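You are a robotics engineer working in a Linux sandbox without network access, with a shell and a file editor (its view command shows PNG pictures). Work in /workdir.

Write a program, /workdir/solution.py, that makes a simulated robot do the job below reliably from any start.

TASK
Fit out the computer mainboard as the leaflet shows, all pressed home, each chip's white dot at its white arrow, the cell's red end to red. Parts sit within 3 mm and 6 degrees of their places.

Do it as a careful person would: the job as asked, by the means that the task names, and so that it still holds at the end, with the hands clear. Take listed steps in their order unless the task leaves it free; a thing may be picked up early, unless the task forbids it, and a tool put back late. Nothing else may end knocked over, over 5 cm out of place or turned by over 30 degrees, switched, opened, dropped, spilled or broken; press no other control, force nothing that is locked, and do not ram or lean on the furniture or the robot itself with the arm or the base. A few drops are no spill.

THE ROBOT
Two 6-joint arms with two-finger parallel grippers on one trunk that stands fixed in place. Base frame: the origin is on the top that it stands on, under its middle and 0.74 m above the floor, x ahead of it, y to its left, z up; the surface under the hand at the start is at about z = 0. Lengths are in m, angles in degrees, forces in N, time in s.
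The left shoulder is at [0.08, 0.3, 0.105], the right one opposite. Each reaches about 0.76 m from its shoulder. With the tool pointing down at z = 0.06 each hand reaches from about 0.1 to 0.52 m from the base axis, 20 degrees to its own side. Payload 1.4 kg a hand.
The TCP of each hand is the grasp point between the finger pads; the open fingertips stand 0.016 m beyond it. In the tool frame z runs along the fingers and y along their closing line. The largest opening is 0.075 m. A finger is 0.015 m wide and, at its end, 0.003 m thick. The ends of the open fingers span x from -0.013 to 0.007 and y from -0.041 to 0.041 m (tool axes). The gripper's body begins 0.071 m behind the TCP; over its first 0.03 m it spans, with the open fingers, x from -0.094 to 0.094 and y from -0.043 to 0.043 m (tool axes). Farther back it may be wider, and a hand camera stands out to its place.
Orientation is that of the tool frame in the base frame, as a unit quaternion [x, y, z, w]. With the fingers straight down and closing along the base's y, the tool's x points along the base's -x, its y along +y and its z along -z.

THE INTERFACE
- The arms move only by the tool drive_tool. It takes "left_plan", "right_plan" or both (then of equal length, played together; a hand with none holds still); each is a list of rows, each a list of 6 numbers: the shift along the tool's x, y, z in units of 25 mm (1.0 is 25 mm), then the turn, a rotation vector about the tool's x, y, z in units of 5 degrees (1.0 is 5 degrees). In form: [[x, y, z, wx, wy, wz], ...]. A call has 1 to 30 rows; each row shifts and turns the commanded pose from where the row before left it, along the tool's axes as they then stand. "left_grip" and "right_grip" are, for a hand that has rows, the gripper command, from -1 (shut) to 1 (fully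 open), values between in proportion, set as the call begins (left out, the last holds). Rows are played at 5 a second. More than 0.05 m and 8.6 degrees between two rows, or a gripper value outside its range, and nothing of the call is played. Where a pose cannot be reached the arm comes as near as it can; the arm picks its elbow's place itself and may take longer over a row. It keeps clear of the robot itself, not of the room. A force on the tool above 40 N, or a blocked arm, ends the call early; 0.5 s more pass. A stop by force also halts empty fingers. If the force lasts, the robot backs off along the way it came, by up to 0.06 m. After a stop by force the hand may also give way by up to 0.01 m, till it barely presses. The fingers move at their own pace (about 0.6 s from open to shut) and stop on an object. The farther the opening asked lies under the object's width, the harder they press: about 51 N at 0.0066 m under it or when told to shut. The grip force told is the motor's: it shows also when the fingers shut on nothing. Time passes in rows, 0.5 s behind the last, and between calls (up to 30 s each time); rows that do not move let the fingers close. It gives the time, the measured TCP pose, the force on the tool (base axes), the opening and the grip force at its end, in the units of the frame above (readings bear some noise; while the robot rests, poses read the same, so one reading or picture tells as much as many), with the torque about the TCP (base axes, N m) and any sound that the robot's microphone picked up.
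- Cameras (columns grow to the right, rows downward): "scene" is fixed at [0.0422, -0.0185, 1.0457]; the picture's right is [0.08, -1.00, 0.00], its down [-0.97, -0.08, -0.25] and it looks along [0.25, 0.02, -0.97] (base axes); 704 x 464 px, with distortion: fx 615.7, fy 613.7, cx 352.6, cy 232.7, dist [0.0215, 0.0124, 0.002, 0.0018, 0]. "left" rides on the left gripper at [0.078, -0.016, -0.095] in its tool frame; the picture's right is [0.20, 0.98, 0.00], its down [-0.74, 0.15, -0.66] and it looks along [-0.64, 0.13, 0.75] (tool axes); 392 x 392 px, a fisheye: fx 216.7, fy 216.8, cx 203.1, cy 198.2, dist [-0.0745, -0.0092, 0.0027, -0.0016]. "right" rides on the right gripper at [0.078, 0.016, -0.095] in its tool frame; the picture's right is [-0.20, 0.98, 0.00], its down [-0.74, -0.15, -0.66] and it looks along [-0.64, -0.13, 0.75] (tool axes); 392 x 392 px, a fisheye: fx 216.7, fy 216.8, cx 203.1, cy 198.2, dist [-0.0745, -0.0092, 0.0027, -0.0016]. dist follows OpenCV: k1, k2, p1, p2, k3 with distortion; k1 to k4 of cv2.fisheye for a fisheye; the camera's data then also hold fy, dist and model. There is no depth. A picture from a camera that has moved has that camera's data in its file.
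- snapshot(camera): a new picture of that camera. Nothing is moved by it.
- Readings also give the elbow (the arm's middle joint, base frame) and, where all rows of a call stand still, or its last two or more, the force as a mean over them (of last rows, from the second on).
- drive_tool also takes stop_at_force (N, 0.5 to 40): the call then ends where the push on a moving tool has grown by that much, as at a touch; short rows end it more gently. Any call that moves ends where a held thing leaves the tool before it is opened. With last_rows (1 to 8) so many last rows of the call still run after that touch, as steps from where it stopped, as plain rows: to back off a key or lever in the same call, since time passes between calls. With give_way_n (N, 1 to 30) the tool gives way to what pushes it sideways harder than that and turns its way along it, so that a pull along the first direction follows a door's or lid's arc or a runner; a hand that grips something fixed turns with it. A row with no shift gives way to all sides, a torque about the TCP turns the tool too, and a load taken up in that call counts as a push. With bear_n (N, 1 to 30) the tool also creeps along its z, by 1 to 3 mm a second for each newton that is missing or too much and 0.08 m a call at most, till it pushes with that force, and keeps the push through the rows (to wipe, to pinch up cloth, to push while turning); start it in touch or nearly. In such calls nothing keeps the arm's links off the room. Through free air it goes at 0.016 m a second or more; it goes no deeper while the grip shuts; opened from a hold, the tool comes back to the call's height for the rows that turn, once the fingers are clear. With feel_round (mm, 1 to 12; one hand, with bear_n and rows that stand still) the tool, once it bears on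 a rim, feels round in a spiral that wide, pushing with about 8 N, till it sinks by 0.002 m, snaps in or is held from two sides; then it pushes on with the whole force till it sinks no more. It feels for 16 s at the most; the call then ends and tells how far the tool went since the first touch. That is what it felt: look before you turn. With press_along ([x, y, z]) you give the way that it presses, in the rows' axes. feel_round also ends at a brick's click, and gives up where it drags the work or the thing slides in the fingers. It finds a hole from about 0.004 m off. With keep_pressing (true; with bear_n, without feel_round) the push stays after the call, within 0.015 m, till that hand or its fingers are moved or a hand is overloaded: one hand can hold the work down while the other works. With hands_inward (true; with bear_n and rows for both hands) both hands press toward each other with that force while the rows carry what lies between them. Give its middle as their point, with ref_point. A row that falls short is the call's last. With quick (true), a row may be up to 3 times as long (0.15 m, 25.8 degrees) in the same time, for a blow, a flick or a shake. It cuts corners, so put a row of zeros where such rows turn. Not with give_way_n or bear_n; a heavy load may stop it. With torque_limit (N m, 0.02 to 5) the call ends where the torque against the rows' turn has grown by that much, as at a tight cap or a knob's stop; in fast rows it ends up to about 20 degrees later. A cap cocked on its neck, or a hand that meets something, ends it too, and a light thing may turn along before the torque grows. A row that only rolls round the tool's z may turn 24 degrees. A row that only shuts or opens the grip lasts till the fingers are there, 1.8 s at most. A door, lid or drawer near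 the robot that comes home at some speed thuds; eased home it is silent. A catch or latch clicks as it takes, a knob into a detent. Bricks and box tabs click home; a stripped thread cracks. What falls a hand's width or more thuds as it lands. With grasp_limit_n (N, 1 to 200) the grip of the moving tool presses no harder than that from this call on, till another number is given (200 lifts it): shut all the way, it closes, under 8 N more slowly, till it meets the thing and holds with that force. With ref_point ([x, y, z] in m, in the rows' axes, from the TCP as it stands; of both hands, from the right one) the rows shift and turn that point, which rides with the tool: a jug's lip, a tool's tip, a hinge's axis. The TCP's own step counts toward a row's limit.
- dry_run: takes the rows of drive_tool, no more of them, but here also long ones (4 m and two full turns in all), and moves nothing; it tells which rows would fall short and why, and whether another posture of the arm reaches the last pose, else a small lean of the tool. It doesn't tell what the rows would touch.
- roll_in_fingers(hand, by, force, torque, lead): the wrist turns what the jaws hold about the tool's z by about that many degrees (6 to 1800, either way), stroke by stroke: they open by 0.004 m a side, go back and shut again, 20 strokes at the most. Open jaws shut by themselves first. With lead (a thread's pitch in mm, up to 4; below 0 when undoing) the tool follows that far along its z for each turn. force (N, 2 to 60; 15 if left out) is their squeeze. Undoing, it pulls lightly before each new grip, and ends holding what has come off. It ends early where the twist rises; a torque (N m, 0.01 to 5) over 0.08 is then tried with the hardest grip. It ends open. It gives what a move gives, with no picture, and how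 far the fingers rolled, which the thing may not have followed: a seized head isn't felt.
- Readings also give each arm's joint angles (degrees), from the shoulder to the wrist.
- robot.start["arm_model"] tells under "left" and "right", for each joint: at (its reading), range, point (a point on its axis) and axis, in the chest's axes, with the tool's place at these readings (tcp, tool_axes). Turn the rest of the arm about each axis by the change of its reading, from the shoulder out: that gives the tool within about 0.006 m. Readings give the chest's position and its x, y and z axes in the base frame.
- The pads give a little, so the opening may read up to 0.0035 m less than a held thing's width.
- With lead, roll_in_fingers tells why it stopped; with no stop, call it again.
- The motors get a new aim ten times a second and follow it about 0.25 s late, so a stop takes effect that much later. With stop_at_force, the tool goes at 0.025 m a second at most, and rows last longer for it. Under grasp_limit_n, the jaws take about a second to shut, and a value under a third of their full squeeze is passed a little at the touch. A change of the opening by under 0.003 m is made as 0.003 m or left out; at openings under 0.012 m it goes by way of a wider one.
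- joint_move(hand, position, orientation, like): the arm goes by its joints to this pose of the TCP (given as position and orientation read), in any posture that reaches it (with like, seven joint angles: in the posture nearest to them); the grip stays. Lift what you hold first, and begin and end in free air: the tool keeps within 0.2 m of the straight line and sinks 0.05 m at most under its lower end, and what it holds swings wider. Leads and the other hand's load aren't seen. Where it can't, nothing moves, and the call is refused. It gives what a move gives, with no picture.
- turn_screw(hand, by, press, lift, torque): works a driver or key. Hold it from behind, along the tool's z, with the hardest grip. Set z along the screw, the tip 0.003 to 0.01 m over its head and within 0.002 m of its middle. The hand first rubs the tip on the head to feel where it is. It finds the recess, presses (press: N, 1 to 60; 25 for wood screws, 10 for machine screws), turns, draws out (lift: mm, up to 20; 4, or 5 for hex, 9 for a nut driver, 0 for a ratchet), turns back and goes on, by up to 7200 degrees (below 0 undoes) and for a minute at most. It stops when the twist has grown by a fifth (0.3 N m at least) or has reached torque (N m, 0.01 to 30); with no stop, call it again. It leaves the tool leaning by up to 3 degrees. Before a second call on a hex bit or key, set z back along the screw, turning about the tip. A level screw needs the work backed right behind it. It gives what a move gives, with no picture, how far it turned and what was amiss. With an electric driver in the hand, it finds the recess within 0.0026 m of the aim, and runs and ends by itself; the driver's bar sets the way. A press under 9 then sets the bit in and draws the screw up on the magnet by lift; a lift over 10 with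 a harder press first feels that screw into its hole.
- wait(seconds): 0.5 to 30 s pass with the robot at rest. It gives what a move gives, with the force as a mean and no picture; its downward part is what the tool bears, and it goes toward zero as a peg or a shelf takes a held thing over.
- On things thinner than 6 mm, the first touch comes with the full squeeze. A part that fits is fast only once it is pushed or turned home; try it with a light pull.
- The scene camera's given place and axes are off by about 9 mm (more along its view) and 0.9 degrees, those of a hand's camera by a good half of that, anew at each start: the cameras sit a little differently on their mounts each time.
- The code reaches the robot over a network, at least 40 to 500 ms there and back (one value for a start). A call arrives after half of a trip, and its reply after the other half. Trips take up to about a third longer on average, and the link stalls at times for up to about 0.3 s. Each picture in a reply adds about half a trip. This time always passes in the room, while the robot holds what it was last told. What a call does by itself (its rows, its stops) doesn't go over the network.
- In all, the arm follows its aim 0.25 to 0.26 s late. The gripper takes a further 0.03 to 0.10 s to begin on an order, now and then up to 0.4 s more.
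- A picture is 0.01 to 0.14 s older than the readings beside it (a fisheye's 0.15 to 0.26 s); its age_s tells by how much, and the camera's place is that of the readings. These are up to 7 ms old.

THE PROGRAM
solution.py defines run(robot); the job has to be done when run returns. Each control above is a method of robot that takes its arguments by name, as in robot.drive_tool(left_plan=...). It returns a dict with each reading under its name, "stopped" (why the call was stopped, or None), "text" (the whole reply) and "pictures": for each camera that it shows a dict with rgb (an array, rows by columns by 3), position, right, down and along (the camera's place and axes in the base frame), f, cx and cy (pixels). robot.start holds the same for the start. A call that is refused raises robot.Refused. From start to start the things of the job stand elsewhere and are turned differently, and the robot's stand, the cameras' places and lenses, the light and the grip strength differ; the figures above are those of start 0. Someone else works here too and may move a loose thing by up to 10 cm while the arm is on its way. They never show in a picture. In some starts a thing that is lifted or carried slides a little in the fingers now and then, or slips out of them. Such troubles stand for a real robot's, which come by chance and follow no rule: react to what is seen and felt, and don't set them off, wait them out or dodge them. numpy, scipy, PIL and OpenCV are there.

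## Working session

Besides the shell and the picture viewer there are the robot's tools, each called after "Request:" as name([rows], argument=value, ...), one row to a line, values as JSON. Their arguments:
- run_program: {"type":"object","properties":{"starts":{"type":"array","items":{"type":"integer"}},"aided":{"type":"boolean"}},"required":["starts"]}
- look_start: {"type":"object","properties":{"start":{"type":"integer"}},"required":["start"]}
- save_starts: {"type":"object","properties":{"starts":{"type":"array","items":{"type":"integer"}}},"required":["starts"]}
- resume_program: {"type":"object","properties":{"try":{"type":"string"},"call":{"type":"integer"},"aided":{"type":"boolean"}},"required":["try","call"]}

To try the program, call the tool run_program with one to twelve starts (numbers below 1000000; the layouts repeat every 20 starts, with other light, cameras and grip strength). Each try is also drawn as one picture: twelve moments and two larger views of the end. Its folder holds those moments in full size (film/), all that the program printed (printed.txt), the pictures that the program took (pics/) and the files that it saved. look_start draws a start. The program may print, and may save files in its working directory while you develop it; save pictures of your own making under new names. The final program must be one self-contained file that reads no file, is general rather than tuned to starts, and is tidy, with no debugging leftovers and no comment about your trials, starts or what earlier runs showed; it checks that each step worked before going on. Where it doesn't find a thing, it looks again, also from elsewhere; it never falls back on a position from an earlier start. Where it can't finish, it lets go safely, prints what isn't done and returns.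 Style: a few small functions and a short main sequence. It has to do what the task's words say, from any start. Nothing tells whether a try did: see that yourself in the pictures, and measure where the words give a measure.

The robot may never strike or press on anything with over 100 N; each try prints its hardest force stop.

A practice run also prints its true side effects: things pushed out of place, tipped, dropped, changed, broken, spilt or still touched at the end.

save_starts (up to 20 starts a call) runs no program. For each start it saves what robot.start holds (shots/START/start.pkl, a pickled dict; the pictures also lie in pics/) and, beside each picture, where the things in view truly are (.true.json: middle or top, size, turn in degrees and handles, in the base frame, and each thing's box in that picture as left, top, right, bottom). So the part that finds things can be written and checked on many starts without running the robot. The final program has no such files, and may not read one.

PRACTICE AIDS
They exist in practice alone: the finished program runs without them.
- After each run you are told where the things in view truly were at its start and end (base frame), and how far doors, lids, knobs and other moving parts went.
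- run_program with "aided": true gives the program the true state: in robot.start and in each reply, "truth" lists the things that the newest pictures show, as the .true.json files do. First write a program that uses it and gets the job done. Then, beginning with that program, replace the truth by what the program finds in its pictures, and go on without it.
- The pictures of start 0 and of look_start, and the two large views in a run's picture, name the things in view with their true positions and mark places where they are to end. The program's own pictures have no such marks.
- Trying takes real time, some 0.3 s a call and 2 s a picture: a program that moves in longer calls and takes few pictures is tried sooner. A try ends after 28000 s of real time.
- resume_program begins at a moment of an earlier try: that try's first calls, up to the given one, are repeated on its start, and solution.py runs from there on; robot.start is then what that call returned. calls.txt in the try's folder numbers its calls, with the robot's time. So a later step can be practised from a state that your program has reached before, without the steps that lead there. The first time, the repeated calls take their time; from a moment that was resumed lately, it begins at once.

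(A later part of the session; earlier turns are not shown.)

```bash
cd /workdir && cut -c1-330 runs/007_start3/printed.txt | sed 's/the commanded pose is now the measured one/CMD=MEAS/; s/stops so far: [0-9]*//' | head -150
```

```text
fingers [-1.49  1.82 -3.87  0.   -0.   -0.01] 0.95
  look  [-1.2   0.2   0.18 -2.52 -1.36  2.64] 0.77 1276
  look  [-1.91 -0.47 -0.31 -0.78  0.54 -0.14] 0.88 854
  look  [ 1.94  0.03  0.08  0.26 -0.05  0.15] 0.78 1032
fingers [-1.07 -1.    3.81  0.    0.    0.01] 0.85
  look  [ 1.12  3.23  0.42 -0.3  -1.83  0.1 ] 0.80 1423
  look  [-0.23  1.12  1.35 -0.3  -0.55 -0.04] 0.85 855
  look  [-0.64 -1.92 -1.17 -0.15 -0.01  0.3 ] 0.77 1139
===== system chip 0 0 feel
lean 0
  look  [-0.18  0.27 -0.09 -0.17 -0.24 -0.14] 0.77 828
  look pre [-0.32 -0.42 -0.18  0.09 -0.04  0.  ] 0.71 692
  part [-0.03 -0.02 -0.    0.    0.    0.08] 0.69 36
grip     n=27 t=52 [ 0.26 -0.33 -0.52] a-r [1.23 0.17 0.24] F [-1.33 -0.03 -0.36] o 14.7 
  look lifted [ 0.2   0.41  0.24 -0.01  0.06  0.05] 0.71 688
  in hand [-0.23 -0.52  0.09  0.09  0.01  0.13] 0.64 35
lifted   n=29 t=54 [-39.39 234.    72.11] a-r [1.27 0.37 1.99] F [-0.46 -0.62 -1.96] o 14.7 
  look high [ 0.49 -0.24  0.04  0.04  0.04 -0.01] 0.87 747
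  in hand [-0.19 -0.61  0.11  0.05  0.    0.09] 0.76 38
  look over [-0.27 -0.19  0.   -0.12 -0.04 -0.02] 0.88 727
  in hand [-0.17 -0.6   0.11  0.07  0.    0.09] 0.67 36
over     n=39 t=69 [-0.15 -0.2   4.78  0.03  0.21 -0.22] a-r [1.12 0.87 0.61] F [-0.6  0.5  0. ] o 14.7 
feel     n=40 t=88 [ 1.13  0.21  0.8   0.44  0.29 -0.44] a-r [0. 0. 0.] F [-1.82 -0.12 10.1 ] o 14.7 the left tool went since the first touch: [0.0002, 0.0003, -0.0001]
rest     n=41 t=89 [ 1.14  0.27  0.7   0.52  0.37 -0.44] a-r [0.  0.  0.1] F [-1.89 -1.66 11.25] o 14.7 
  look in [-0.11 -0.74 -0.65  0.02  0.05  0.13] 0.88 708
  in hand [ 0.05 -0.1   0.03 -0.08  0.    0.03] 0.62 34
  look after [ 0.24  0.39  0.75  0.01  0.08 -0.09] 0.87 734
  SEAT after [ 0.53 -0.07  2.05  0.1   0.14  0.41] 0.61 35
after    n=45 t=94 [  5.38 116.95  52.46] a-r [-3.45  0.71 23.35] F [-4.79  1.48 -1.23] o 24.8 
===== processor 1.3 0 feel
lean 0
  look  [ 0.12  0.31  0.3   0.   -0.17  0.04] 0.82 849
  look pre [ 0.13 -0.4  -0.23  0.1   0.01 -0.11] 0.83 853
  part [-0.21  0.15  0.   -0.    0.   -0.21] 0.81 103
grip     n=60 t=117 [ 0.66  0.78 -1.99] a-r [-1.5  -0.78 -3.58] F [-1.59  0.07 -0.23] o 12.6 
  look lifted [-0.51  0.34  0.06 -0.03 -0.07  0.1 ] 0.83 770
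  in hand [-0.13  0.29 -0.07 -0.02  0.    0.05] 0.55 52
lifted   n=62 t=119 [ 31.31 234.08  71.84] a-r [-0.64 -1.1   0.07] F [-1.76  0.04 -2.38] o 12.6 
  look high [ 0.58  0.13  0.46  0.09  0.17 -0.11] 0.83 759
  in hand [-0.15  0.18 -0.05 -0.13  0.    0.05] 0.47 47
  look over [-0.12  0.04 -0.12 -0.06 -0.03  0.16] 0.83 711
  in hand [-0.14  0.19 -0.05 -0.14  0.    0.07] 0.48 49
over     n=72 t=134 [ 1.43 -0.06  5.29  0.   -0.1  -0.03] a-r [-1.71 -0.56 -4.37] F [ 1.  -0.3  0.3] o 12.6 
feel     n=73 t=152 [ 2.94  1.29  2.35  0.58 -1.81  0.14] a-r [0. 0. 0.] F [-1.12 -0.24 10.07] o 12.6 the left tool went since the first touch: [0.0001, 0.0002, -0.0002]
rest     n=74 t=153 [ 2.82  1.36  2.25  0.58 -1.81  0.14] a-r [ 0.1 -0.1  0.1] F [ 0.18 -2.3  11.65] o 12.6 
  look in [-1.24 -0.67 -1.28 -0.14  0.13  0.16] 0.82 703
  in hand [-0.04  0.01  0.01 -0.21  0.    0.06] 0.39 40
  look after [ 0.96  0.7   1.44 -0.    0.02 -0.23] 0.82 723
  SEAT after [ 0.57 -0.02  1.17 -0.55  0.11  0.43] 0.69 80
after    n=78 t=158 [ 53.4  110.21  54.28] a-r [-2.3  -1.43 24.55] F [-4.47  1.91 -1.38] o 24.6 
===== letters chip 0 0 bear
lean 0
  look  [ 0.14 -0.   -0.41  0.1  -0.12  0.06] 0.81 850
  look pre [-0.11 -0.21 -0.21  0.07 -0.13 -0.01] 0.81 770
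  part [ 0.05  0.32 -0.    0.    0.   -0.07] 0.71 37
grip     n=89 t=176 [ 0.1  -0.09 -0.29] a-r [-0.21  2.03  1.54] F [2.14 0.22 0.09] o 14.7 
  look lifted [ 0.11  0.04  0.45 -0.09 -0.06  0.08] 0.81 776
  in hand [-0.15 -0.51  0.1   0.14  0.    0.04] 0.53 29
lifted   n=91 t=177 [ 28.88 320.75  70.43] a-r [1.27 2.1  4.51] F [-1.08 -0.24 -1.89] o 14.7 
  look high [-0.22  0.11  0.17  0.04  0.2  -0.09] 0.87 950
  in hand [-0.15 -0.59  0.1   0.12  0.    0.05] 0.65 36
  look over [-0.31 -0.66  0.58 -0.   -0.09 -0.08] 0.86 910
  in hand [-0.09 -0.59  0.12  0.02  0.    0.05] 0.67 36
over     n=101 t=193 [ 0.07 -0.21  4.83  0.01 -0.2  -0.27] a-r [ 0.08  2.26 -1.45] F [ 4.1 -4.6  0.7] o 14.7 
bear     n=102 t=198 [ 0.17 -0.34 -3.43 -0.48 -2.99  0.22] a-r [0. 0. 0.] F [ 0.93 -2.38 19.22] o 14.7 heard: snap
rest     n=103 t=200 [ 0.17 -0.34 -3.53 -0.48 -2.99  0.14] a-r [0.  0.  0.1] F [-1.58 -1.   23.57] o 14.7 
  look in [-0.32 -0.18 -2.9  -0.31 -0.01  0.29] 0.85 884
  in hand [ 0.13 -0.25  0.05  0.07  0.   -0.04] 0.56 31
  look after [ 1.21  0.86  1.19  0.1   0.06 -0.2 ] 0.86 883
  SEAT after [-0.18 -0.05  0.63  0.61  0.13  0.43] 0.67 38
after    n=107 t=205 [ 3.92 56.06 49.56] a-r [-2.85  0.93 23.61] F [-5.43  1.86  9.88] o 24.8 
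===== video chip -1.3 0 own
lean 0
  look  [ 0.  0.  0.  0. -0.  0.] 0.32 277
  look pre [-5.34 -1.19  0.6   0.07 -0.26 -0.06] 0.72 702
  part [ 0.21  0.01 -0.   -0.    0.   -0.01] 0.33 36
grip     n=119 t=224 [ 0.39  0.27 -0.44] a-r [ 1.87 -2.5  -1.99] F [1.32 0.26 0.02] o 14.7 
  look lifted [-0.14  0.21 -0.07  0.06  0.    0.13] 0.79 696
  in hand [-0.22  0.07 -0.04 -0.03  0.    0.03] 0.30 26
lifted   n=121 t=226 [-38.76 320.71  72.02] a-r [ 1.7  -1.01 -0.05] F [-1.82 -0.19 -2.35] o 14.7 
  look high [ 3.55 -0.52  1.03  0.17  0.26 -0.32] 0.59 695
  in hand [-0.22  0.02 -0.03 -0.03  0.    0.03] 0.31 26
  look over [-0.13 -0.3   0.44 -0.06  0.04  0.04] 0.59 687
  in hand [-0.21 -0.12  0.01 -0.14  0.    0.03] 0.32 28
over     n=128 t=237 [-1.6  -0.39  5.04  0.04  0.13 -0.01] a-r [ 4.14 -3.33  4.62] F [0.7 0.  0.2] o 14.7 
down     n=129 t=240 [ 0.56 -2.47  2.22 -0.85 -0.93 -0.08] a-r [ 2.15 -1.65 -1.45] F [ 4.16 -3.26  3.8 ] o 14.7 
wiggle   n=130 t=242 [ 0.64 -2.29  2.32 -0.85 -0.93 -0.05] a-r [ 3.85 -2.07 -1.64] F [-3.06  2.36 -0.4 ] o 14.7 
wiggle   n=131 t=244 [ 0.23 -2.74  2.34 -0.93 -1.18 -0.07] a-r [ 0.55 -1.43 -1.47] F [ 5.23 -3.35  3.18] o 14.7 
wiggle   n=132 t=246 [ 0.91 -2.6   2.2  -0.61 -0.68 -0.02] a-r [ 5.04 -2.38 -1.65] F [-5.74  3.8  -0.69] o 14.7 
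wiggle   n=133 t=249 [-0.22 -2.75  2.56 -1.09 -1.5  -0.14] a-r [-0.95 -1.51 -1.64] F [ 4.89 -2.81  2.8 ] o 14.7 
wiggle   n=134 t=251 [-0.21 -2.81  2.54 -1.01 -1.26 -0.13] a-r [ 2.75 -1.64 -1.85] F [-3.31  2.79 -0.95] o 14.7 
push     n=135 t=253 [ 0.11 -2.89  1.85 -0.93 -1.34 -0.08] a-r [ 2.28 -1.65 -9.14] F [ 3.05 -1.91  5.41] o 14.7 
push     n=136 t=255 [ 0.57 -2.8   1.18 -1.01 -1.58 -0.09] a-r [  1.4   -2.28 -16.42] F [ 5.36 -4.39 10.18] o 14.7 
push     n=137 t=257 [ 0.16 -2.2   0.2  -0.93 -2.64 -0.2 ] a-r [  1.68  -3.09 -23.29] F [ 3.63 -3.29 11.55] o 14.7 
push     n=138 t=259 [ 0.45 -2.1  -1.03 -1.09 -3.3  -0.19] a-r [  0.92  -3.62 -29.96] F [ 2.5  -2.8  12.51] o 14.7 heard: snap
ease     n=139 t=261 [ 0.75 -1.92  0.16 -1.08 -3.95 -0.42] a-r [-0.18 -0.26 -2.1 ] F [ 4.53 -3.44  2.42] o 14.7 
  look in [-0.51 -0.65 -0.67  0.05 -0.04 -0.02] 0.56 608
  in hand [ 0.11 -0.1   0.   -0.1   0.01 -0.02] 0.34 31
  look after [ 0.35  0.26  0.11 -0.03 -0.07  0.01] 0.55 678
  SEAT after [ 1.96  0.39 -6.36 -1.03 -0.45  0.28] 0.74 35
after    n=143 t=265 [45.54 29.51 72.24] a-r [ 3.13 -0.55  1.44] F [-4.08  3.14 -1.39] o 24.6 
===== right port chip 0 2 feel
lean 0
  look  [-2.53 -0.14 -0.04 -0.16 -0.15  0.09] 0.74 643
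  look pre [-0.31 -0.1   0.18  0.1   0.02  0.13] 0.73 559
  part [ 0.06 -0.01  0.   -0.    0.   -0.02] 1.00 34
grip     n=154 t=284 [-0.39 -0.15  0.86] a-r [ 2.48 -0.4  -3.5 ] F [-2.85 -0.69  0.01] o 14.7 
  look lifted [-0.43 -0.09  0.34  0.02  0.04 -0.01] 0.68 518
  in hand [-0.24  0.17 -0.05 -0.09  0.    0.14] 1.00 30
lifted   n=156 t=286 [ 99.85 321.63  67.03] a-r [ 3.09 -0.56  1.74] F [-0.44 -0.71 -1.77] o 14.7 
  look high [ 2.3   0.58 -0.12  0.05 -0.09 -0.07] 0.45 478
  in hand [-0.25  0.12 -0.04 -0.19 -0.    0.11] 1.00 19
  look over [-0.04  0.06 -0.    0.09 -0.   -0.07] 0.44 461
  in hand [-0.25  0.14 -0.06 -0.04  0.    0.12] 0.95 19
over     n=162 t=296 [-0.02  2.26  5.65  0.09  0.09  0.1 ] a-r [ 2.37 -2.53 -1.64] F [-0.5  0.6  0. ] o 14.7 
feel     n=163 t=314 [0.69 1.14 1.23 0.24 0.25 0.82] a-r [0. 0. 0.] F [-0.89  0.85 10.02] o 14.7 the left tool went since the first touch: [-0.0001, -0.0001, -0.0005]
rest     n=164 t=316 [0.75 1.19 1.13 0.24 0.25 0.79] a-r [-0.2 -0.2  0.1] F [-2.46  2.21 10.68] o 14.7 
  look in [-0.02 -0.38 -1.11 -0.08  0.05  0.06] 0.44 449
  in hand [-0.07  0.27 -0.06 -0.18 -0.    0.05] 0.90 18
  look after [-0.1   0.14  1.34  0.04  0.02  0.02] 0.48 503
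  SEAT after [ 0.18  0.13 -2.84 -1.03 -0.01 -0.26] 0.67 16
after    n=168 t=321 [-42.79  25.94  53.39] a-r [-3.83  4.85 21.55] F [-2.15  1.29 -0.78] o 24.8 
===== sound chip 0 0 own
lean 0
  look  [-1.68 -0.16 -0.77 -0.07 -0.2  -0.13] 0.64 585
  look pre [-0.22  0.09 -0.06 -0.03  0.09  0.02] 0.63 457
  part [-0.02  0.43 -0.   -0.    0.   -0.04] 0.97 34
grip     n=176 t=335 [0.65 0.26 0.74] a-r [-2.41  1.2  -3.53] F [ 0.43 -0.35  0.61] o 14.7 
  look lifted [ 0.24  0.07  0.39  0.01 -0.02 -0.11] 0.60 506
  in hand [-0.03  0.25 -0.03 -0.18  0.    0.05] 1.00 31
lifted   n=178 t=337 [ 99.16 233.87  65.9 ] a-r [-0.1   1.53  2.92] F [-0.61 -0.47 -2.06] o 14.7 
  look high [0.84 0.27 0.54 0.17 0.08 0.17] 0.58 633
  in hand [-0.04  0.2  -0.04 -0.19 -0.    0.02] 0.96 23
  look over [ 0.17 -0.26  0.39  0.    0.19  0.04] 0.58 601
  in hand [-0.04  0.21 -0.04 -0.13  0.    0.04] 1.00 23
over     n=189 t=354 [-0.21 -0.42  6.6  -0.17 -0.08 -0.04] a-r [-0.78 -0.86 -0.8 ] F [-2.5  2.4 -1.2] o 14.7 
down     n=190 t=356 [ 0.86 -1.53  1.72 -0.42 -0.33  0.07] a-r [-2.2  -0.02 -4.89] F [-1.23  0.74  1.84] o 14.7 
wiggle   n=191 t=358 [ 0.91 -1.48  1.71 -0.25 -0.16 -0.03] a-r [-0.7  -0.44 -4.99] F [-4.6   3.45 -0.35] o 14.7 
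wiggle   n=192 t=360 [ 0.74 -1.44  1.83 -0.58 -0.49  0.08] a-r [-3.6   0.3  -4.89] F [ 2.99 -2.48  2.88] o 14.7 
wiggle   n=193 t=362 [ 0.79 -1.32  1.61 -0.25 -0.16 -0.05] a-r [ 1.29 -0.67 -5.02] F [-6.41  4.99 -1.11] o 14.7 
wiggle   n=194 t=364 [ 0.45 -1.44  1.64 -0.75 -0.66  0.21] a-r [-5.09  0.4  -4.63] F [ 3.64 -3.08  2.88] o 14.7 
wiggle   n=195 t=366 [ 0.59 -0.98  1.75 -0.58 -0.65  0.19] a-r [-2.1  -0.86 -4.96] F [-6.02  5.81 -0.73] o 14.7 
push     n=196 t=368 [ 0.95 -1.47  1.55 -0.59 -0.66  0.28] a-r [ -2.45  -0.13 -12.74] F [ 2.62 -2.86  7.02] o 14.7 
push     n=197 t=370 [ 0.67 -1.64  1.08 -1.15 -1.06  0.31] a-r [ -2.51  -0.2  -20.22] F [ 2.15 -2.77 10.21] o 14.7 
push     n=198 t=372 [ 0.74 -1.28  0.31 -1.32 -1.4   0.47] a-r [ -2.72  -0.39 -27.41] F [ 2.17 -2.1  12.87] o 14.7 
push     n=199 t=374 [ 0.48 -1.38 -0.17 -1.56 -1.64  0.48] a-r [ -2.97  -0.46 -34.88] F [ 2.39 -2.56 15.7 ] o 14.7 
push     n=200 t=376 [ 0.26 -1.32 -1.   -2.05 -2.29  0.57] a-r [ -3.27  -0.7  -41.96] F [ 0.3  -0.71 17.25] o 14.7 
push     n=201 t=378 [ 0.33 -1.22 -1.44 -2.22 -2.79  0.75] a-r [ -3.96  -0.87 -49.43] F [-1.12  0.56 19.26] o 14.7 
ease     n=202 t=381 [ 0.68 -1.53  1.07 -2.38 -2.94  0.75] a-r [-1.1  -0.67 -3.5 ] F [ 0.37 -1.    0.75] o 14.7 
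  look in [ 0.3  -0.11 -0.74 -0.09 -0.15  0.02] 0.55 548
```

View /workdir/runs/007_start7/film.png

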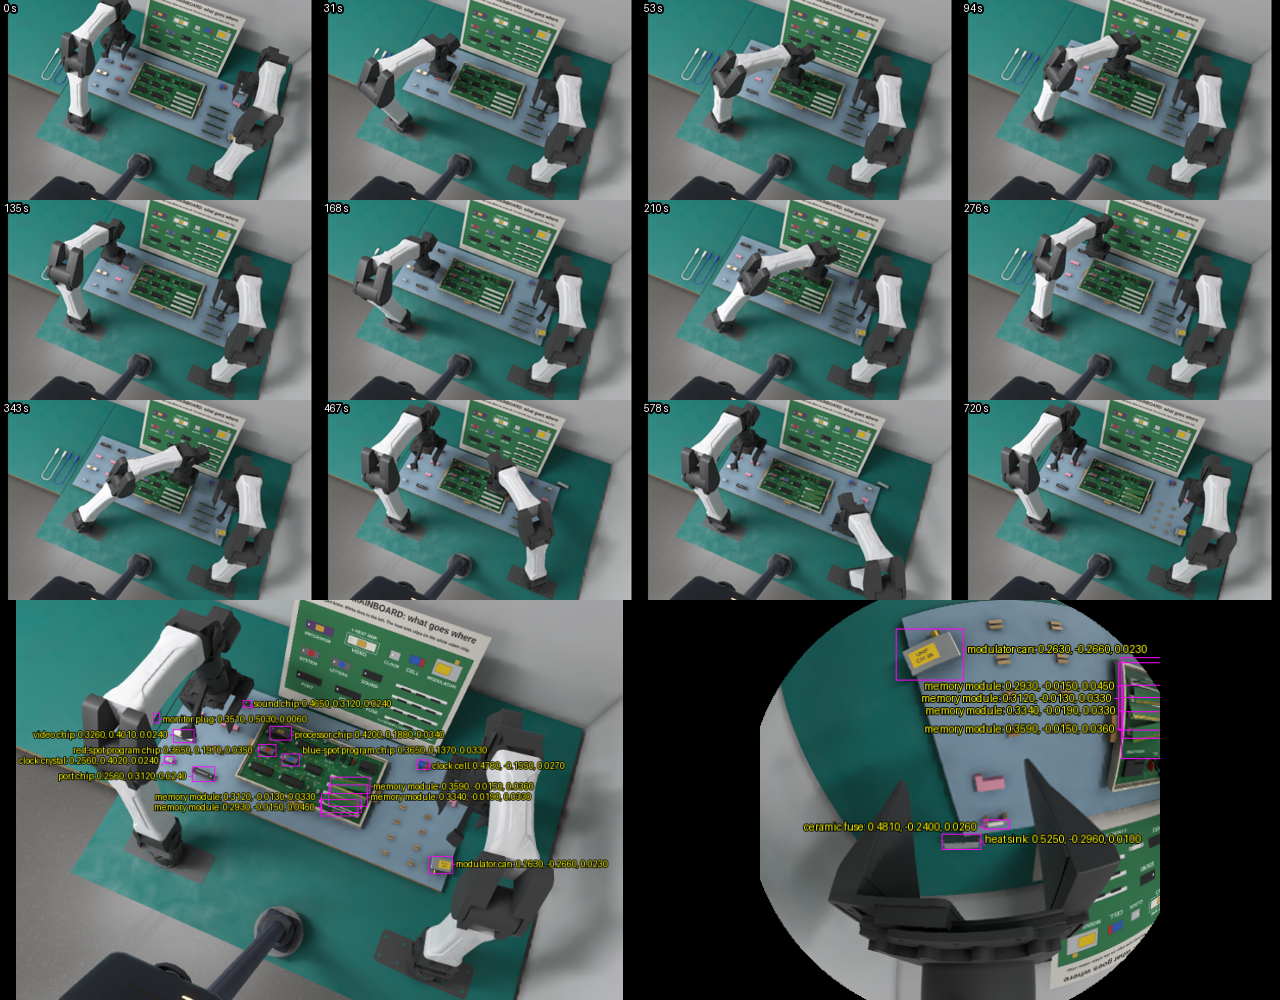

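```bash
cd /workdir && cut -c1-300 runs/007_start3/printed.txt | sed 's/the commanded pose is now the measured one/CMD=MEAS/; s/stops so far: [0-9]*//' | sed -n '151,400p' | grep -v "look \(pre\|lifted\|high\| \)" | grep -v "^wiggle"
```

```text
  in hand [ 0.07 -0.03  0.03 -0.17 -0.   -0.02] 0.96 22
  look after [-0.34 -0.04  0.08 -0.   -0.02 -0.06] 0.59 665
  SEAT after [-0.06 -0.02  0.29  0.13  0.02  0.06] 0.64 16
after    n=206 t=385 [ 0.93 -5.95 71.67] a-r [-1.08  0.89  0.55] F [-1.07  0.59 -0.56] o 24.8 
===== clock crystal 0 0 feel
lean -8
  part [-0.07  0.28 -0.   -0.    0.    0.01] 0.70 16
grip     n=220 t=408 [-0.46  0.72  0.48] a-r [-1.37 -0.5   1.18] F [-1.42 -0.49 -0.24] o 10.8 
  in hand [-0.12 -0.19  0.04  0.05  0.   -0.01] 0.64 18
lifted   n=222 t=410 [-108.84  322.61   71.64] a-r [-1.11  0.37  2.35] F [-0.02 -0.43 -1.66] o 10.8 
  in hand [-0.15 -0.23  0.06 -0.04 -0.   -0.  ] 0.82 23
  look over [-2.54  0.25  0.75  0.07  0.09  0.02] 0.79 766
  in hand [-0.15 -0.22  0.06 -0.05 -0.   -0.  ] 0.86 24
over     n=236 t=433 [0.39 0.25 7.26 0.03 0.05 0.05] a-r [-1.94 -0.69 -1.8 ] F [ 0.3 -0.2  0.5] o 10.8 
feel     n=237 t=451 [ 1.9   1.17 -1.37 -0.05 -1.33  0.19] a-r [0. 0. 0.] F [-1.05  1.26 10.03] o 10.8 the left tool went since the first touch: [0.0001, -0.0001, -0.0001]
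rest     n=238 t=453 [ 1.89  1.06 -1.27 -0.06 -1.34  0.11] a-r [ 0.   0.1 -0.1] F [-4.19  3.22 10.48] o 10.8 
  look in [ 1.36 -1.4  -2.8  -0.15 -0.18  0.15] 0.65 649
  in hand [-0.02 -0.03  0.02 -0.1  -0.    0.  ] 1.00 23
  look after [-1.27  1.15  1.66 -0.04  0.08 -0.18] 0.80 767
  SEAT after [ 0.13 -0.03  1.17  0.12  0.02  0.07] 0.94 17
after    n=242 t=458 [ 53.92 -28.59  50.22] a-r [-4.05  1.35 23.61] F [-7.53  5.75  0.31] o 24.8 
  look modulator can [ 1.53 -1.04 -0.12  0.28 -0.11 -0.2 ] 0.41 169
  look modulator can [ 0.39  1.81  0.39 -0.28 -0.01  0.02] 0.45 284
  look modulator can [ 0.45  0.48 -0.39  0.15  0.21 -0.41] 0.87 216
  look modulator can [ 0.2  -1.04  0.42  0.14 -0.1   0.16] 0.98 83
  look modulator can [ 0.34 -0.68  0.26 -0.07  0.02  0.24] 0.48 169
  look modulator can [-0.  0.  0.  0.  0.  0.] 0.40 227
  look heat sink [-0.72 -1.17 -0.69  0.2   0.4   0.04] 0.45 387
  look heat sink [ 0.39  0.67  0.75 -0.18 -0.14  0.14] 0.48 317
  look heat sink [ 0.  0.  0. -0.  0.  0.] 0.37 348
  look heat sink [-1.1  -0.56 -0.25  0.33  0.07 -0.02] 0.49 383
  look heat sink [ 0.28  0.48  0.58  0.01 -0.01 -0.13] 0.65 268
  look heat sink [ 0.59 -1.18  0.85  0.1  -0.13  0.09] 0.57 312
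  look heat sink [ 1.17 -0.09 -0.89 -0.14  0.37 -0.01] 0.43 517
  look heat sink [-0.33  1.49 -0.46 -0.5  -0.17 -0.04] 0.42 526
===== memory0 0 0 feel
lean 0
  part [-0.52 -0.27 -0.    0.   -0.   -0.45] 0.46 50
grip     n=287 t=554 [-0.46 -1.34 -1.18] a-r [-0.16 -0.72  2.39] F [-0.39  0.38 -0.16] o 2.8 
  in hand [ 0.1   0.42  0.07 -0.07 -0.02 -0.06] 0.84 58
lifted   n=289 t=556 [  -1.84 -255.23   72.7 ] a-r [0.35 0.22 3.77] F [-0.81  0.37 -1.67] o 2.8 
  in hand [ 0.03  0.22  0.03 -0.04 -0.03  0.02] 0.56 25
  look over [ 0.15 -0.28 -0.16  0.08 -0.13  0.07] 0.78 694
  in hand [-0.11  0.23  0.03  0.03  0.02 -0.11] 0.57 30
over     n=303 t=577 [ 0.11 -0.04  6.04 -0.02  0.17  0.  ] a-r [0.84 1.32 3.25] F [4.8 5.4 0.2] o 2.8 
feel     n=304 t=595 [ 0.54 -0.95 -0.27  0.47 -1.12 -0.44] a-r [0. 0. 0.] F [-1.64  0.7   9.82] o 2.8 the right tool went since the first touch: [-0.0002, -0.0003, -0.0026]
rest     n=305 t=597 [ 0.57 -1.   -0.47  0.47 -1.12 -0.53] a-r [-0.3  0.4  0.2] F [-2.75 -1.16  9.54] o 2.8 
  look in [-0.39  0.87 -0.92 -0.06  0.01 -0.25] 0.79 684
  in hand [-0.04  0.15  0.03 -0.02  0.02  0.04] 0.73 37
  look after [-0.13 -0.26  0.71  0.05  0.03  0.07] 0.73 646
  SEAT after [ 0.01 -0.    0.26  0.11  0.26  0.1 ] 0.77 40
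after    n=309 t=602 [  1.98 -91.63  58.35] a-r [-2.94 -2.71 23.88] F [-4.33 -3.52 -1.21] o 12.9 
===== memory1 0 0 own
lean 0
  part [-0.72 -0.28 -0.    0.   -0.   -0.34] 0.47 50
grip     n=320 t=620 [-0.24 -1.12  0.03] a-r [-2.54  0.27 -2.19] F [0.73 0.46 0.56] o 2.8 
  in hand [ 0.09  0.02  0.03 -0.07 -0.01  0.11] 0.89 62
lifted   n=322 t=622 [ -41.63 -255.6    69.09] a-r [-1.33  1.8   1.88] F [-0.58 -0.03 -1.86] o 2.8 
  in hand [ 0.01  0.11  0.02  0.04  0.01 -0.04] 0.85 39
  look over [ 0.06 -0.45  0.01  0.03 -0.08 -0.06] 0.75 706
  in hand [-0.23 -0.15 -0.02 -0.    0.01 -0.05] 0.53 31
over     n=336 t=642 [ 0.25  0.06  6.83 -0.05 -0.07 -0.1 ] a-r [-0.36  0.12 -1.31] F [-2.  -2.  -0.3] o 2.8 
down     n=337 t=645 [ 0.54  0.42  3.23  0.11 -0.07 -0.1 ] a-r [-0.98 -0.55 -7.7 ] F [-0.21  0.39  3.52] o 2.8 
push     n=343 t=657 [ 0.42  0.16  3.01  0.59 -0.39 -0.02] a-r [ -0.78  -0.93 -15.46] F [1.87 2.62 8.82] o 2.8 
push     n=344 t=659 [ 0.39 -0.42  1.42  0.51 -0.47 -0.01] a-r [ -1.09  -0.63 -21.85] F [ 1.88  3.53 12.17] o 2.8 
push     n=345 t=662 [ 0.48 -0.75 -2.44  0.68 -0.8  -0.02] a-r [ -1.41  -0.73 -25.93] F [ 0.22  2.48 12.61] o 2.8 heard: snap
ease     n=346 t=664 [ 0.61 -0.82 -1.53  0.6  -0.88 -0.08] a-r [ 0.09 -0.21 -1.9 ] F [-2.75 -2.6  -0.76] o 2.8 
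  look in [-0.84  1.03  0.01 -0.08 -0.03 -0.11] 0.72 649
  in hand [ 0.08 -0.    0.02 -0.01  0.01  0.08] 0.69 35
  look after [ 0.22 -0.42  0.22  0.   -0.01  0.07] 0.74 764
  SEAT after [-0.36 -0.03 -0.62  0.17 -0.7   0.21] 0.90 54
after    n=350 t=668 [-22.21 -93.29  74.77] a-r [-0.6  -0.33  2.88] F [-1.26 -0.79 -1.76] o 12.9 
===== memory2 1.2 0 feel
lean 0
  part [-0.92  0.06 -0.    0.   -0.   -0.05] 0.58 46
grip     n=364 t=690 [ 0.95 -0.99  0.27] a-r [-3.5  -0.13  1.03] F [ 0.37 -0.59  0.12] o 2.8 
  in hand [ 0.03  0.36  0.07 -0.01  0.03  0.01] 0.86 57
lifted   n=366 t=692 [ -81.35 -256.81   71.51] a-r [-1.81  1.19  2.1 ] F [ 0.14 -1.1  -1.87] o 2.8 
  in hand [-0.13  0.18  0.02  0.01  0.01 -0.1 ] 0.77 30
  look over [-0.07 -0.06  0.13  0.06  0.01 -0.03] 0.73 697
  in hand [-0.15  0.11  0.01 -0.03  0.   -0.04] 0.45 23
over     n=379 t=712 [ 1.24 -0.11  5.94  0.    0.06 -0.09] a-r [-1.11 -1.5   0.07] F [ 2.1  1.3 -0.1] o 2.8 
feel     n=380 t=719 [-0.29 -1.93 -1.6   0.9  -1.47 -0.22] a-r [0. 0. 0.] F [-0.05  1.48  9.81] o 2.8 the right tool went since the first touch: [-0.0007, 0.0, -0.005] | heard: snap | stopped in row 3 (right hand): it sank and bears again, or is held from two sides; the commanded pose is now the mea
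rest     n=381 t=721 [-0.21 -1.49 -1.8   0.98 -1.39 -0.19] a-r [-0.2 -0.3  0.2] F [-2.55 -2.4  -0.83] o 2.8 
  look in [-0.75  0.22  0.03 -0.09 -0.07 -0.19] 0.69 651
  in hand [-0.01  0.14  0.03  0.02  0.   -0.03] 0.75 36
  look after [0.24 0.37 0.18 0.02 0.05 0.04] 0.73 728
  SEAT after [-0.36 -0.06 -1.08  0.03 -0.58  0.01] 0.78 53
after    n=385 t=725 [-45.52 -96.61  73.34] a-r [-0.57  0.44  5.79] F [-1.48 -0.92 -1.82] o 12.9 
===== memory3 0 0 bear
lean 0
  part [-0.57 -0.39 -0.   -0.   -0.   -0.15] 0.45 50
grip     n=395 t=742 [-0.34 -1.63 -0.64] a-r [ 0.19 -1.04 -0.26] F [-0.95 -0.95 -0.29] o 3.0 
  in hand [-0.02  0.22  0.04 -0.04 -0.03 -0.02] 0.81 57
lifted   n=397 t=744 [-118.77 -254.83   71.9 ] a-r [-0.02 -0.7   1.63] F [-0.1  -0.46 -1.76] o 2.8 
  in hand [-0.07  0.29  0.03 -0.   -0.   -0.03] 0.87 40
  look over [ 0.02 -0.28  0.11 -0.01  0.01  0.02] 0.68 686
  in hand [-0.23 -0.08 -0.02 -0.    0.01 -0.1 ] 0.57 31
over     n=402 t=751 [ 0.24 -0.25  7.49 -0.03  0.03 -0.18] a-r [-3.17 -0.64 -1.67] F [-0.2 -1.1 -0.1] o 2.8 
bear     n=403 t=757 [-0.91 -1.7  -3.92  0.78 -2.39 -0.17] a-r [0. 0. 0.] F [ 0.64  2.35 19.8 ] o 2.8 heard: snap
rest     n=404 t=759 [-0.91 -1.61 -3.92  0.7  -2.47 -0.17] a-r [ 0.  -0.1  0. ] F [-0.92  1.68 25.27] o 2.8 
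  look in [-0.86 -0.05 -1.74  0.03 -0.15 -0.17] 0.61 589
  in hand [0.07 0.12 0.03 0.01 0.   0.04] 0.71 35
  look after [ 0.89 -0.41  1.14 -0.05  0.03  0.19] 0.61 551
  SEAT after [-0.15 -0.09 -1.52  0.1   0.87  0.53] 0.72 49
after    n=408 t=763 [-66.98 -93.8   43.73] a-r [-1.11 -1.5  34.79] F [-3.94 -3.6   3.25] o 12.9 
===== fuse 0 0 feel
lean 0
  part [ 2.42 -0.01  0.    0.    0.   -0.06] 0.71 34
grip     n=423 t=788 [-2.38  3.41  2.83] a-r [ 45.32 -12.4   24.9 ] F [-5.02  3.38 -3.27] o 0.0 
  in hand [-0. -0. -0.  0.  0. -0.] 0.00 0
lifted   n=425 t=790 [ 155.1  -327.87   98.38] a-r [-0.54 -0.82 -2.78] F [-3.87  0.07 -1.57] o 0.0 
  in hand [ 0.  0.  0. -0.  0.  0.] 0.00 0
  look over [-0.29  0.27 -0.01  0.06 -0.12 -0.02] 0.55 656
  in hand [-0. -0. -0.  0. -0. -0.] 0.07 1
over     n=440 t=813 [-0.67  0.32  7.73 -0.17 -0.    0.01] a-r [-6.73  5.69 11.04] F [-0.9 -1.1 -1.1] o 0.0 
feel     n=441 t=832 [ 0.64  0.13  3.77  0.08 -0.89 -0.8 ] a-r [0. 0. 0.] F [-1.02 -0.13  9.94] o 0.0 the right tool went since the first touch: [0.0001, 0.0001, 0.0] | 
rest     n=442 t=834 [ 0.54  0.12  3.67  0.08 -0.89 -0.64] a-r [0.1 0.  0.1] F [-2.43 -1.7  11.26] o 0.0 
  look in [-0.15  0.8  -1.01  0.07  0.12 -0.27] 0.50 597
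  in hand [-0. -0. -0.  0. -0. -0.] 0.14 2
  look after [ 0.2  -0.39  0.87 -0.08 -0.05  0.14] 0.53 567
  SEAT after [-0.01  0.03  1.28  0.28  0.    0.01] 0.09 3
after    n=446 t=839 [-48.96 -15.43  43.96] a-r [-0.1  -4.73 30.29] F [-4.29 -4.77 -0.95] o 15.2 
===== cell 0 0 feel
lean -8
  part [ 0.15 -0.43 -0.    0.    0.    0.  ] 0.55 24
grip     n=460 t=862 [ 0.13 -0.45  1.71] a-r [-3.93 -0.36 -0.78] F [-0.49 -0.41 -0.07] o 19.8 
  in hand [-0.38 -0.33 -0.13  0.21  0.    0.03] 0.47 20
lifted   n=462 t=864 [ 115.77 -238.14   40.04] a-r [-2.57  0.2  29.21] F [ -7.01  -2.86 -13.63] o 19.8 
  in hand [-0.02  0.02  0.   -0.   -0.   -0.01] 0.17 5
  look over [-0.34  0.12  0.05 -0.03  0.01  0.05] 0.41 373
  in hand [-0.15  0.04 -0.    0.   -0.   -0.03] 0.17 5
over     n=476 t=884 [-0.59  0.07 12.75  0.04  0.17 -0.  ] a-r [-1.45  0.09  2.22] F [0.  0.3 0.6] o 12.9 
feel     n=477 t=891 [ 1.74  1.66  3.23  2.08 -2.67 -0.08] a-r [0. 0. 0.] F [ 2.33  2.44 10.14] o 12.9 the right tool went since the first touch: [0.0004, -0.0003, -0.005] |  | stopped in row 3 (right hand): it sank and bears again, or is held from two sides; the commanded pose is now
rest     n=478 t=892 [ 1.77  1.71  3.13  2.08 -2.67 -0.08] a-r [ 0.  -0.1  0.1] F [-0.04  0.41  1.05] o 12.9 
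  look in [ 0.32 -0.14 -0.    0.02 -0.15 -0.03] 0.42 361
  in hand [ 0.01  0.01  0.   -0.   -0.   -0.  ] 0.22 5
  look after [-0.  0.  0.  0.  0. -0.] 0.39 400
  SEAT after [ 2.23 -0.06 -0.58  0.6  -0.07 -0.75] 0.76 35
after    n=482 t=897 [ 53.53 -68.91  75.81] a-r [0.1  0.74 2.99] F [-2.87 -2.18 -1.31] o 23.7 
```

```bash
cd /workdir && cut -c1-300 runs/007_start7/printed.txt | sed 's/the commanded pose is now the measured one/CMD=MEAS/; s/stops so far: [0-9]*//' | sed -n '1,80p' | grep -v "^wiggle"
```

```text
fingers [-2.51 -1.15  4.91 -0.01 -0.    0.  ] 0.94
  look  [-3.37 12.28 -1.01 -2.37  4.93  0.98] 0.82 1346
  look  [ 2.12  1.11  1.99  0.5  -0.05 -0.16] 0.87 830
  look  [ 1.36 -2.49  2.09  0.31  0.36  0.05] 0.79 1009
fingers [ 3.85 -1.9   0.09  0.    0.    0.01] 0.82
  look  [-2.36 -6.74  1.24  2.38  2.55  0.89] 0.74 1165
  look  [ 2.06  1.32  2.16  0.19  0.11 -0.09] 0.75 735
  look  [-0.49  0.28 -0.74 -0.31 -0.03  0.15] 0.71 1031
===== system chip 0 0 feel
lean 0
  look  [-0.64  0.62  0.36  0.15 -0.64  0.13] 0.83 888
  look pre [-0.25  0.98 -0.03 -0.09 -0.01 -0.08] 0.77 746
  part [-0.2  -0.05  0.   -0.    0.   -0.11] 0.67 35
grip     n=23 t=37 [-0.22 -0.15 -0.45] a-r [-0.44 -0.88 -1.75] F [ 0.75 -0.27  0.55] o 14.7 
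  look lifted [ 0.03 -0.14  0.24 -0.02  0.04 -0.  ] 0.79 749
  in hand [ 0.19 -0.01  0.01  0.04 -0.   -0.03] 0.68 38
lifted   n=25 t=38 [-44.88 232.6   69.28] a-r [ 1.82 -0.36  2.61] F [ 0.11  0.34 -2.06] o 14.7 
  look high [ 0.1  -0.57 -0.14 -0.07  0.06  0.09] 0.87 773
  in hand [ 0.16 -0.12  0.04 -0.13  0.   -0.03] 0.71 40
  look over [-0.36  0.22  0.14  0.17  0.   -0.02] 0.85 722
  in hand [ 0.15 -0.08  0.02 -0.01  0.   -0.04] 0.65 34
over     n=39 t=53 [-0.47 -0.3   5.24  0.04  0.11 -0.07] a-r [-0.89 -0.01  1.89] F [ 1.8 -1.2 -0.2] o 14.7 
feel     n=40 t=71 [ 1.11  0.06 -0.58  0.85  0.27 -0.09] a-r [0. 0. 0.] F [-2.37  0.13 10.12] o 14.7 the left tool went since the first touch: [0.0003, -0.0001, -0.0002]
rest     n=41 t=72 [ 1.13  0.15 -0.49  0.85  0.28 -0.14] a-r [-0.2 -0.4 -0.1] F [-1.51  0.22 12.11] o 14.7 
  look in [-0.15 -0.59 -1.51  0.01 -0.02  0.01] 0.85 702
  in hand [ 0.   -0.06  0.01 -0.09  0.   -0.  ] 0.66 37
  look after [ 0.25  0.48  2.12 -0.1   0.1   0.09] 0.85 690
  SEAT after [ 0.16 -0.05  1.04  0.16  0.08 -0.07] 0.61 36
after    n=45 t=75 [  2.89 112.42  49.18] a-r [-4.98  3.41 24.87] F [-0.73  0.11 -2.  ] o 24.8 
===== processor 1.3 0 feel
lean 0
  look  [ 0.85 -0.58 -0.46  0.   -0.19 -0.27] 0.83 817
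  look pre [ 0.33  0.21 -0.25  0.04  0.1   0.06] 0.81 793
  part [-0.24  0.09  0.   -0.    0.   -0.27] 0.70 89
grip     n=53 t=85 [-0.32 -0.1   0.38] a-r [-0.66  0.24 -3.77] F [0.64 0.07 0.33] o 14.7 
  look lifted [-0.31  0.1   0.56 -0.07 -0.1  -0.04] 0.82 720
  in hand [ 0.06 -0.2   0.03 -0.02 -0.    0.05] 0.65 75
lifted   n=55 t=86 [ 26.32 232.68  67.4 ] a-r [ 0.35 -0.84  1.4 ] F [-0.84  0.35 -2.11] o 14.7 
  look high [ 0.42 -0.45 -0.03  0.09  0.21  0.05] 0.84 756
  in hand [ 0.01 -0.13 -0.02  0.29 -0.    0.02] 0.41 47
  look over [-0.05  0.12  0.    0.03 -0.05  0.11] 0.85 719
  in hand [ 0.01 -0.19  0.02  0.03  0.    0.01] 0.41 48
over     n=65 t=97 [ 1.25  0.24  5.72 -0.02  0.11 -0.1 ] a-r [1.63 0.2  0.52] F [ 0.2  0.1 -1.2] o 14.7 
feel     n=66 t=114 [ 4.87 -0.37  1.42  0.47 -0.98  0.91] a-r [0. 0. 0.] F [-1.83  0.04  9.83] o 14.7 the left tool went since the first touch: [0.0, 0.0, 0.0]
rest     n=67 t=116 [ 4.95 -0.41  1.42  0.47 -0.98  0.91] a-r [-0.1  0.   0. ] F [-4.16  1.52  9.81] o 14.7 
  look in [-0.95 -0.92 -2.34  0.    0.11  0.12] 0.84 704
  in hand [ 0.14  0.07 -0.02 -0.03  0.    0.12] 0.54 64
  look after [ 0.41  0.78  1.8  -0.1  -0.06 -0.08] 0.83 699
  SEAT after [ 4.91 -0.03  3.15  1.04 -0.04 -2.96] 0.24 30
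after    n=71 t=119 [ 56.17 104.16  54.24] a-r [-5.88  2.9  21.81] F [-5.26  2.67 -1.48] o 24.8 
===== letters chip 0 0 bear
lean 0
  look  [ 0.47  0.21  0.    0.01 -0.16 -0.14] 0.82 805
  look pre [-0.11 -0.17 -0.28  0.04 -0.09  0.01] 0.80 744
  part [ 0.06  0.35 -0.    0.   -0.   -0.03] 0.67 35
grip     n=84 t=135 [-0.01 -0.35 -0.93] a-r [-0.02 -0.5   1.19] F [-1.64  0.07 -0.1 ] o 14.7 
  look lifted [-0.22  0.03  0.72  0.1   0.06  0.11] 0.83 781
  in hand [ 0.13  0.05  0.02 -0.13  0.    0.  ] 0.66 37
lifted   n=86 t=136 [ 27.13 320.21  70.11] a-r [-0.6  -1.34  4.71] F [ 0.65  0.14 -1.59] o 14.7 
  look high [ 0.66  0.48  0.29 -0.03  0.2  -0.13] 0.76 805
  in hand [ 0.11 -0.01 -0.02  0.1   0.   -0.03] 0.65 35
  look over [ 0.27 -0.05  0.   -0.03 -0.03 -0.  ] 0.74 787
  in hand [ 0.1  -0.01 -0.01  0.07  0.   -0.04] 0.62 32
over     n=92 t=143 [ 0.19  0.23  4.5   0.1   0.21 -0.1 ] a-r [-0.41 -1.12 -1.67] F [0.6 0.4 0.6] o 14.7 
bear     n=93 t=148 [ 0.66  0.77 -4.25  0.41 -1.71 -0.02] a-r [0. 0. 0.] F [-0.4  -1.64 19.83] o 13.8 heard: snap
rest     n=94 t=150 [ 0.71  0.79 -4.29  0.42 -1.87 -0.03] a-r [0. 0. 0.] F [-3.31 -0.4  24.33] o 13.8 
  look in [-1.17 -1.03 -4.28 -0.13  0.12  0.25] 0.70 716
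  in hand [ 0.21 -0.01 -0.01  0.1   0.01 -0.08] 0.57 38
  look after [ 0.03  0.31  1.62 -0.11  0.02 -0.02] 0.73 733
  SEAT after [-0.14 -0.04  0.31  0.58  0.12 -0.32] 0.58 35
after    n=98 t=153 [-5.48 55.65 50.81] a-r [ 2.46  0.98 23.37] F [-7.3   2.22 11.07] o 24.5 
===== video chip -1.3 0 own
lean 0
  look  [ 0. -0.  0.  0. -0. -0.] 0.12 81
  look pre [ 0. -0.  0.  0.  0. -0.] 0.09 57
  part [-0.05  0.02 -0.    0.    0.   -0.02] 0.05 2
grip     n=113 t=172 [ 0.14 -0.2  -0.61] a-r [  7.12 -19.35  -3.8 ] F [-1.49  0.3  -1.25] o 0.0 
  look lifted [ 0.  0.  0. -0. -0. -0.] 0.24 209
  in hand [ 0.03  1.65 -0.33 -0.29  0.    0.01] 0.35 22
lifted   n=115 t=173 [-45.05 320.59  73.53] a-r [  8.8  -16.08  -3.44] F [-0.83  0.33 -2.56] o 0.0 
```

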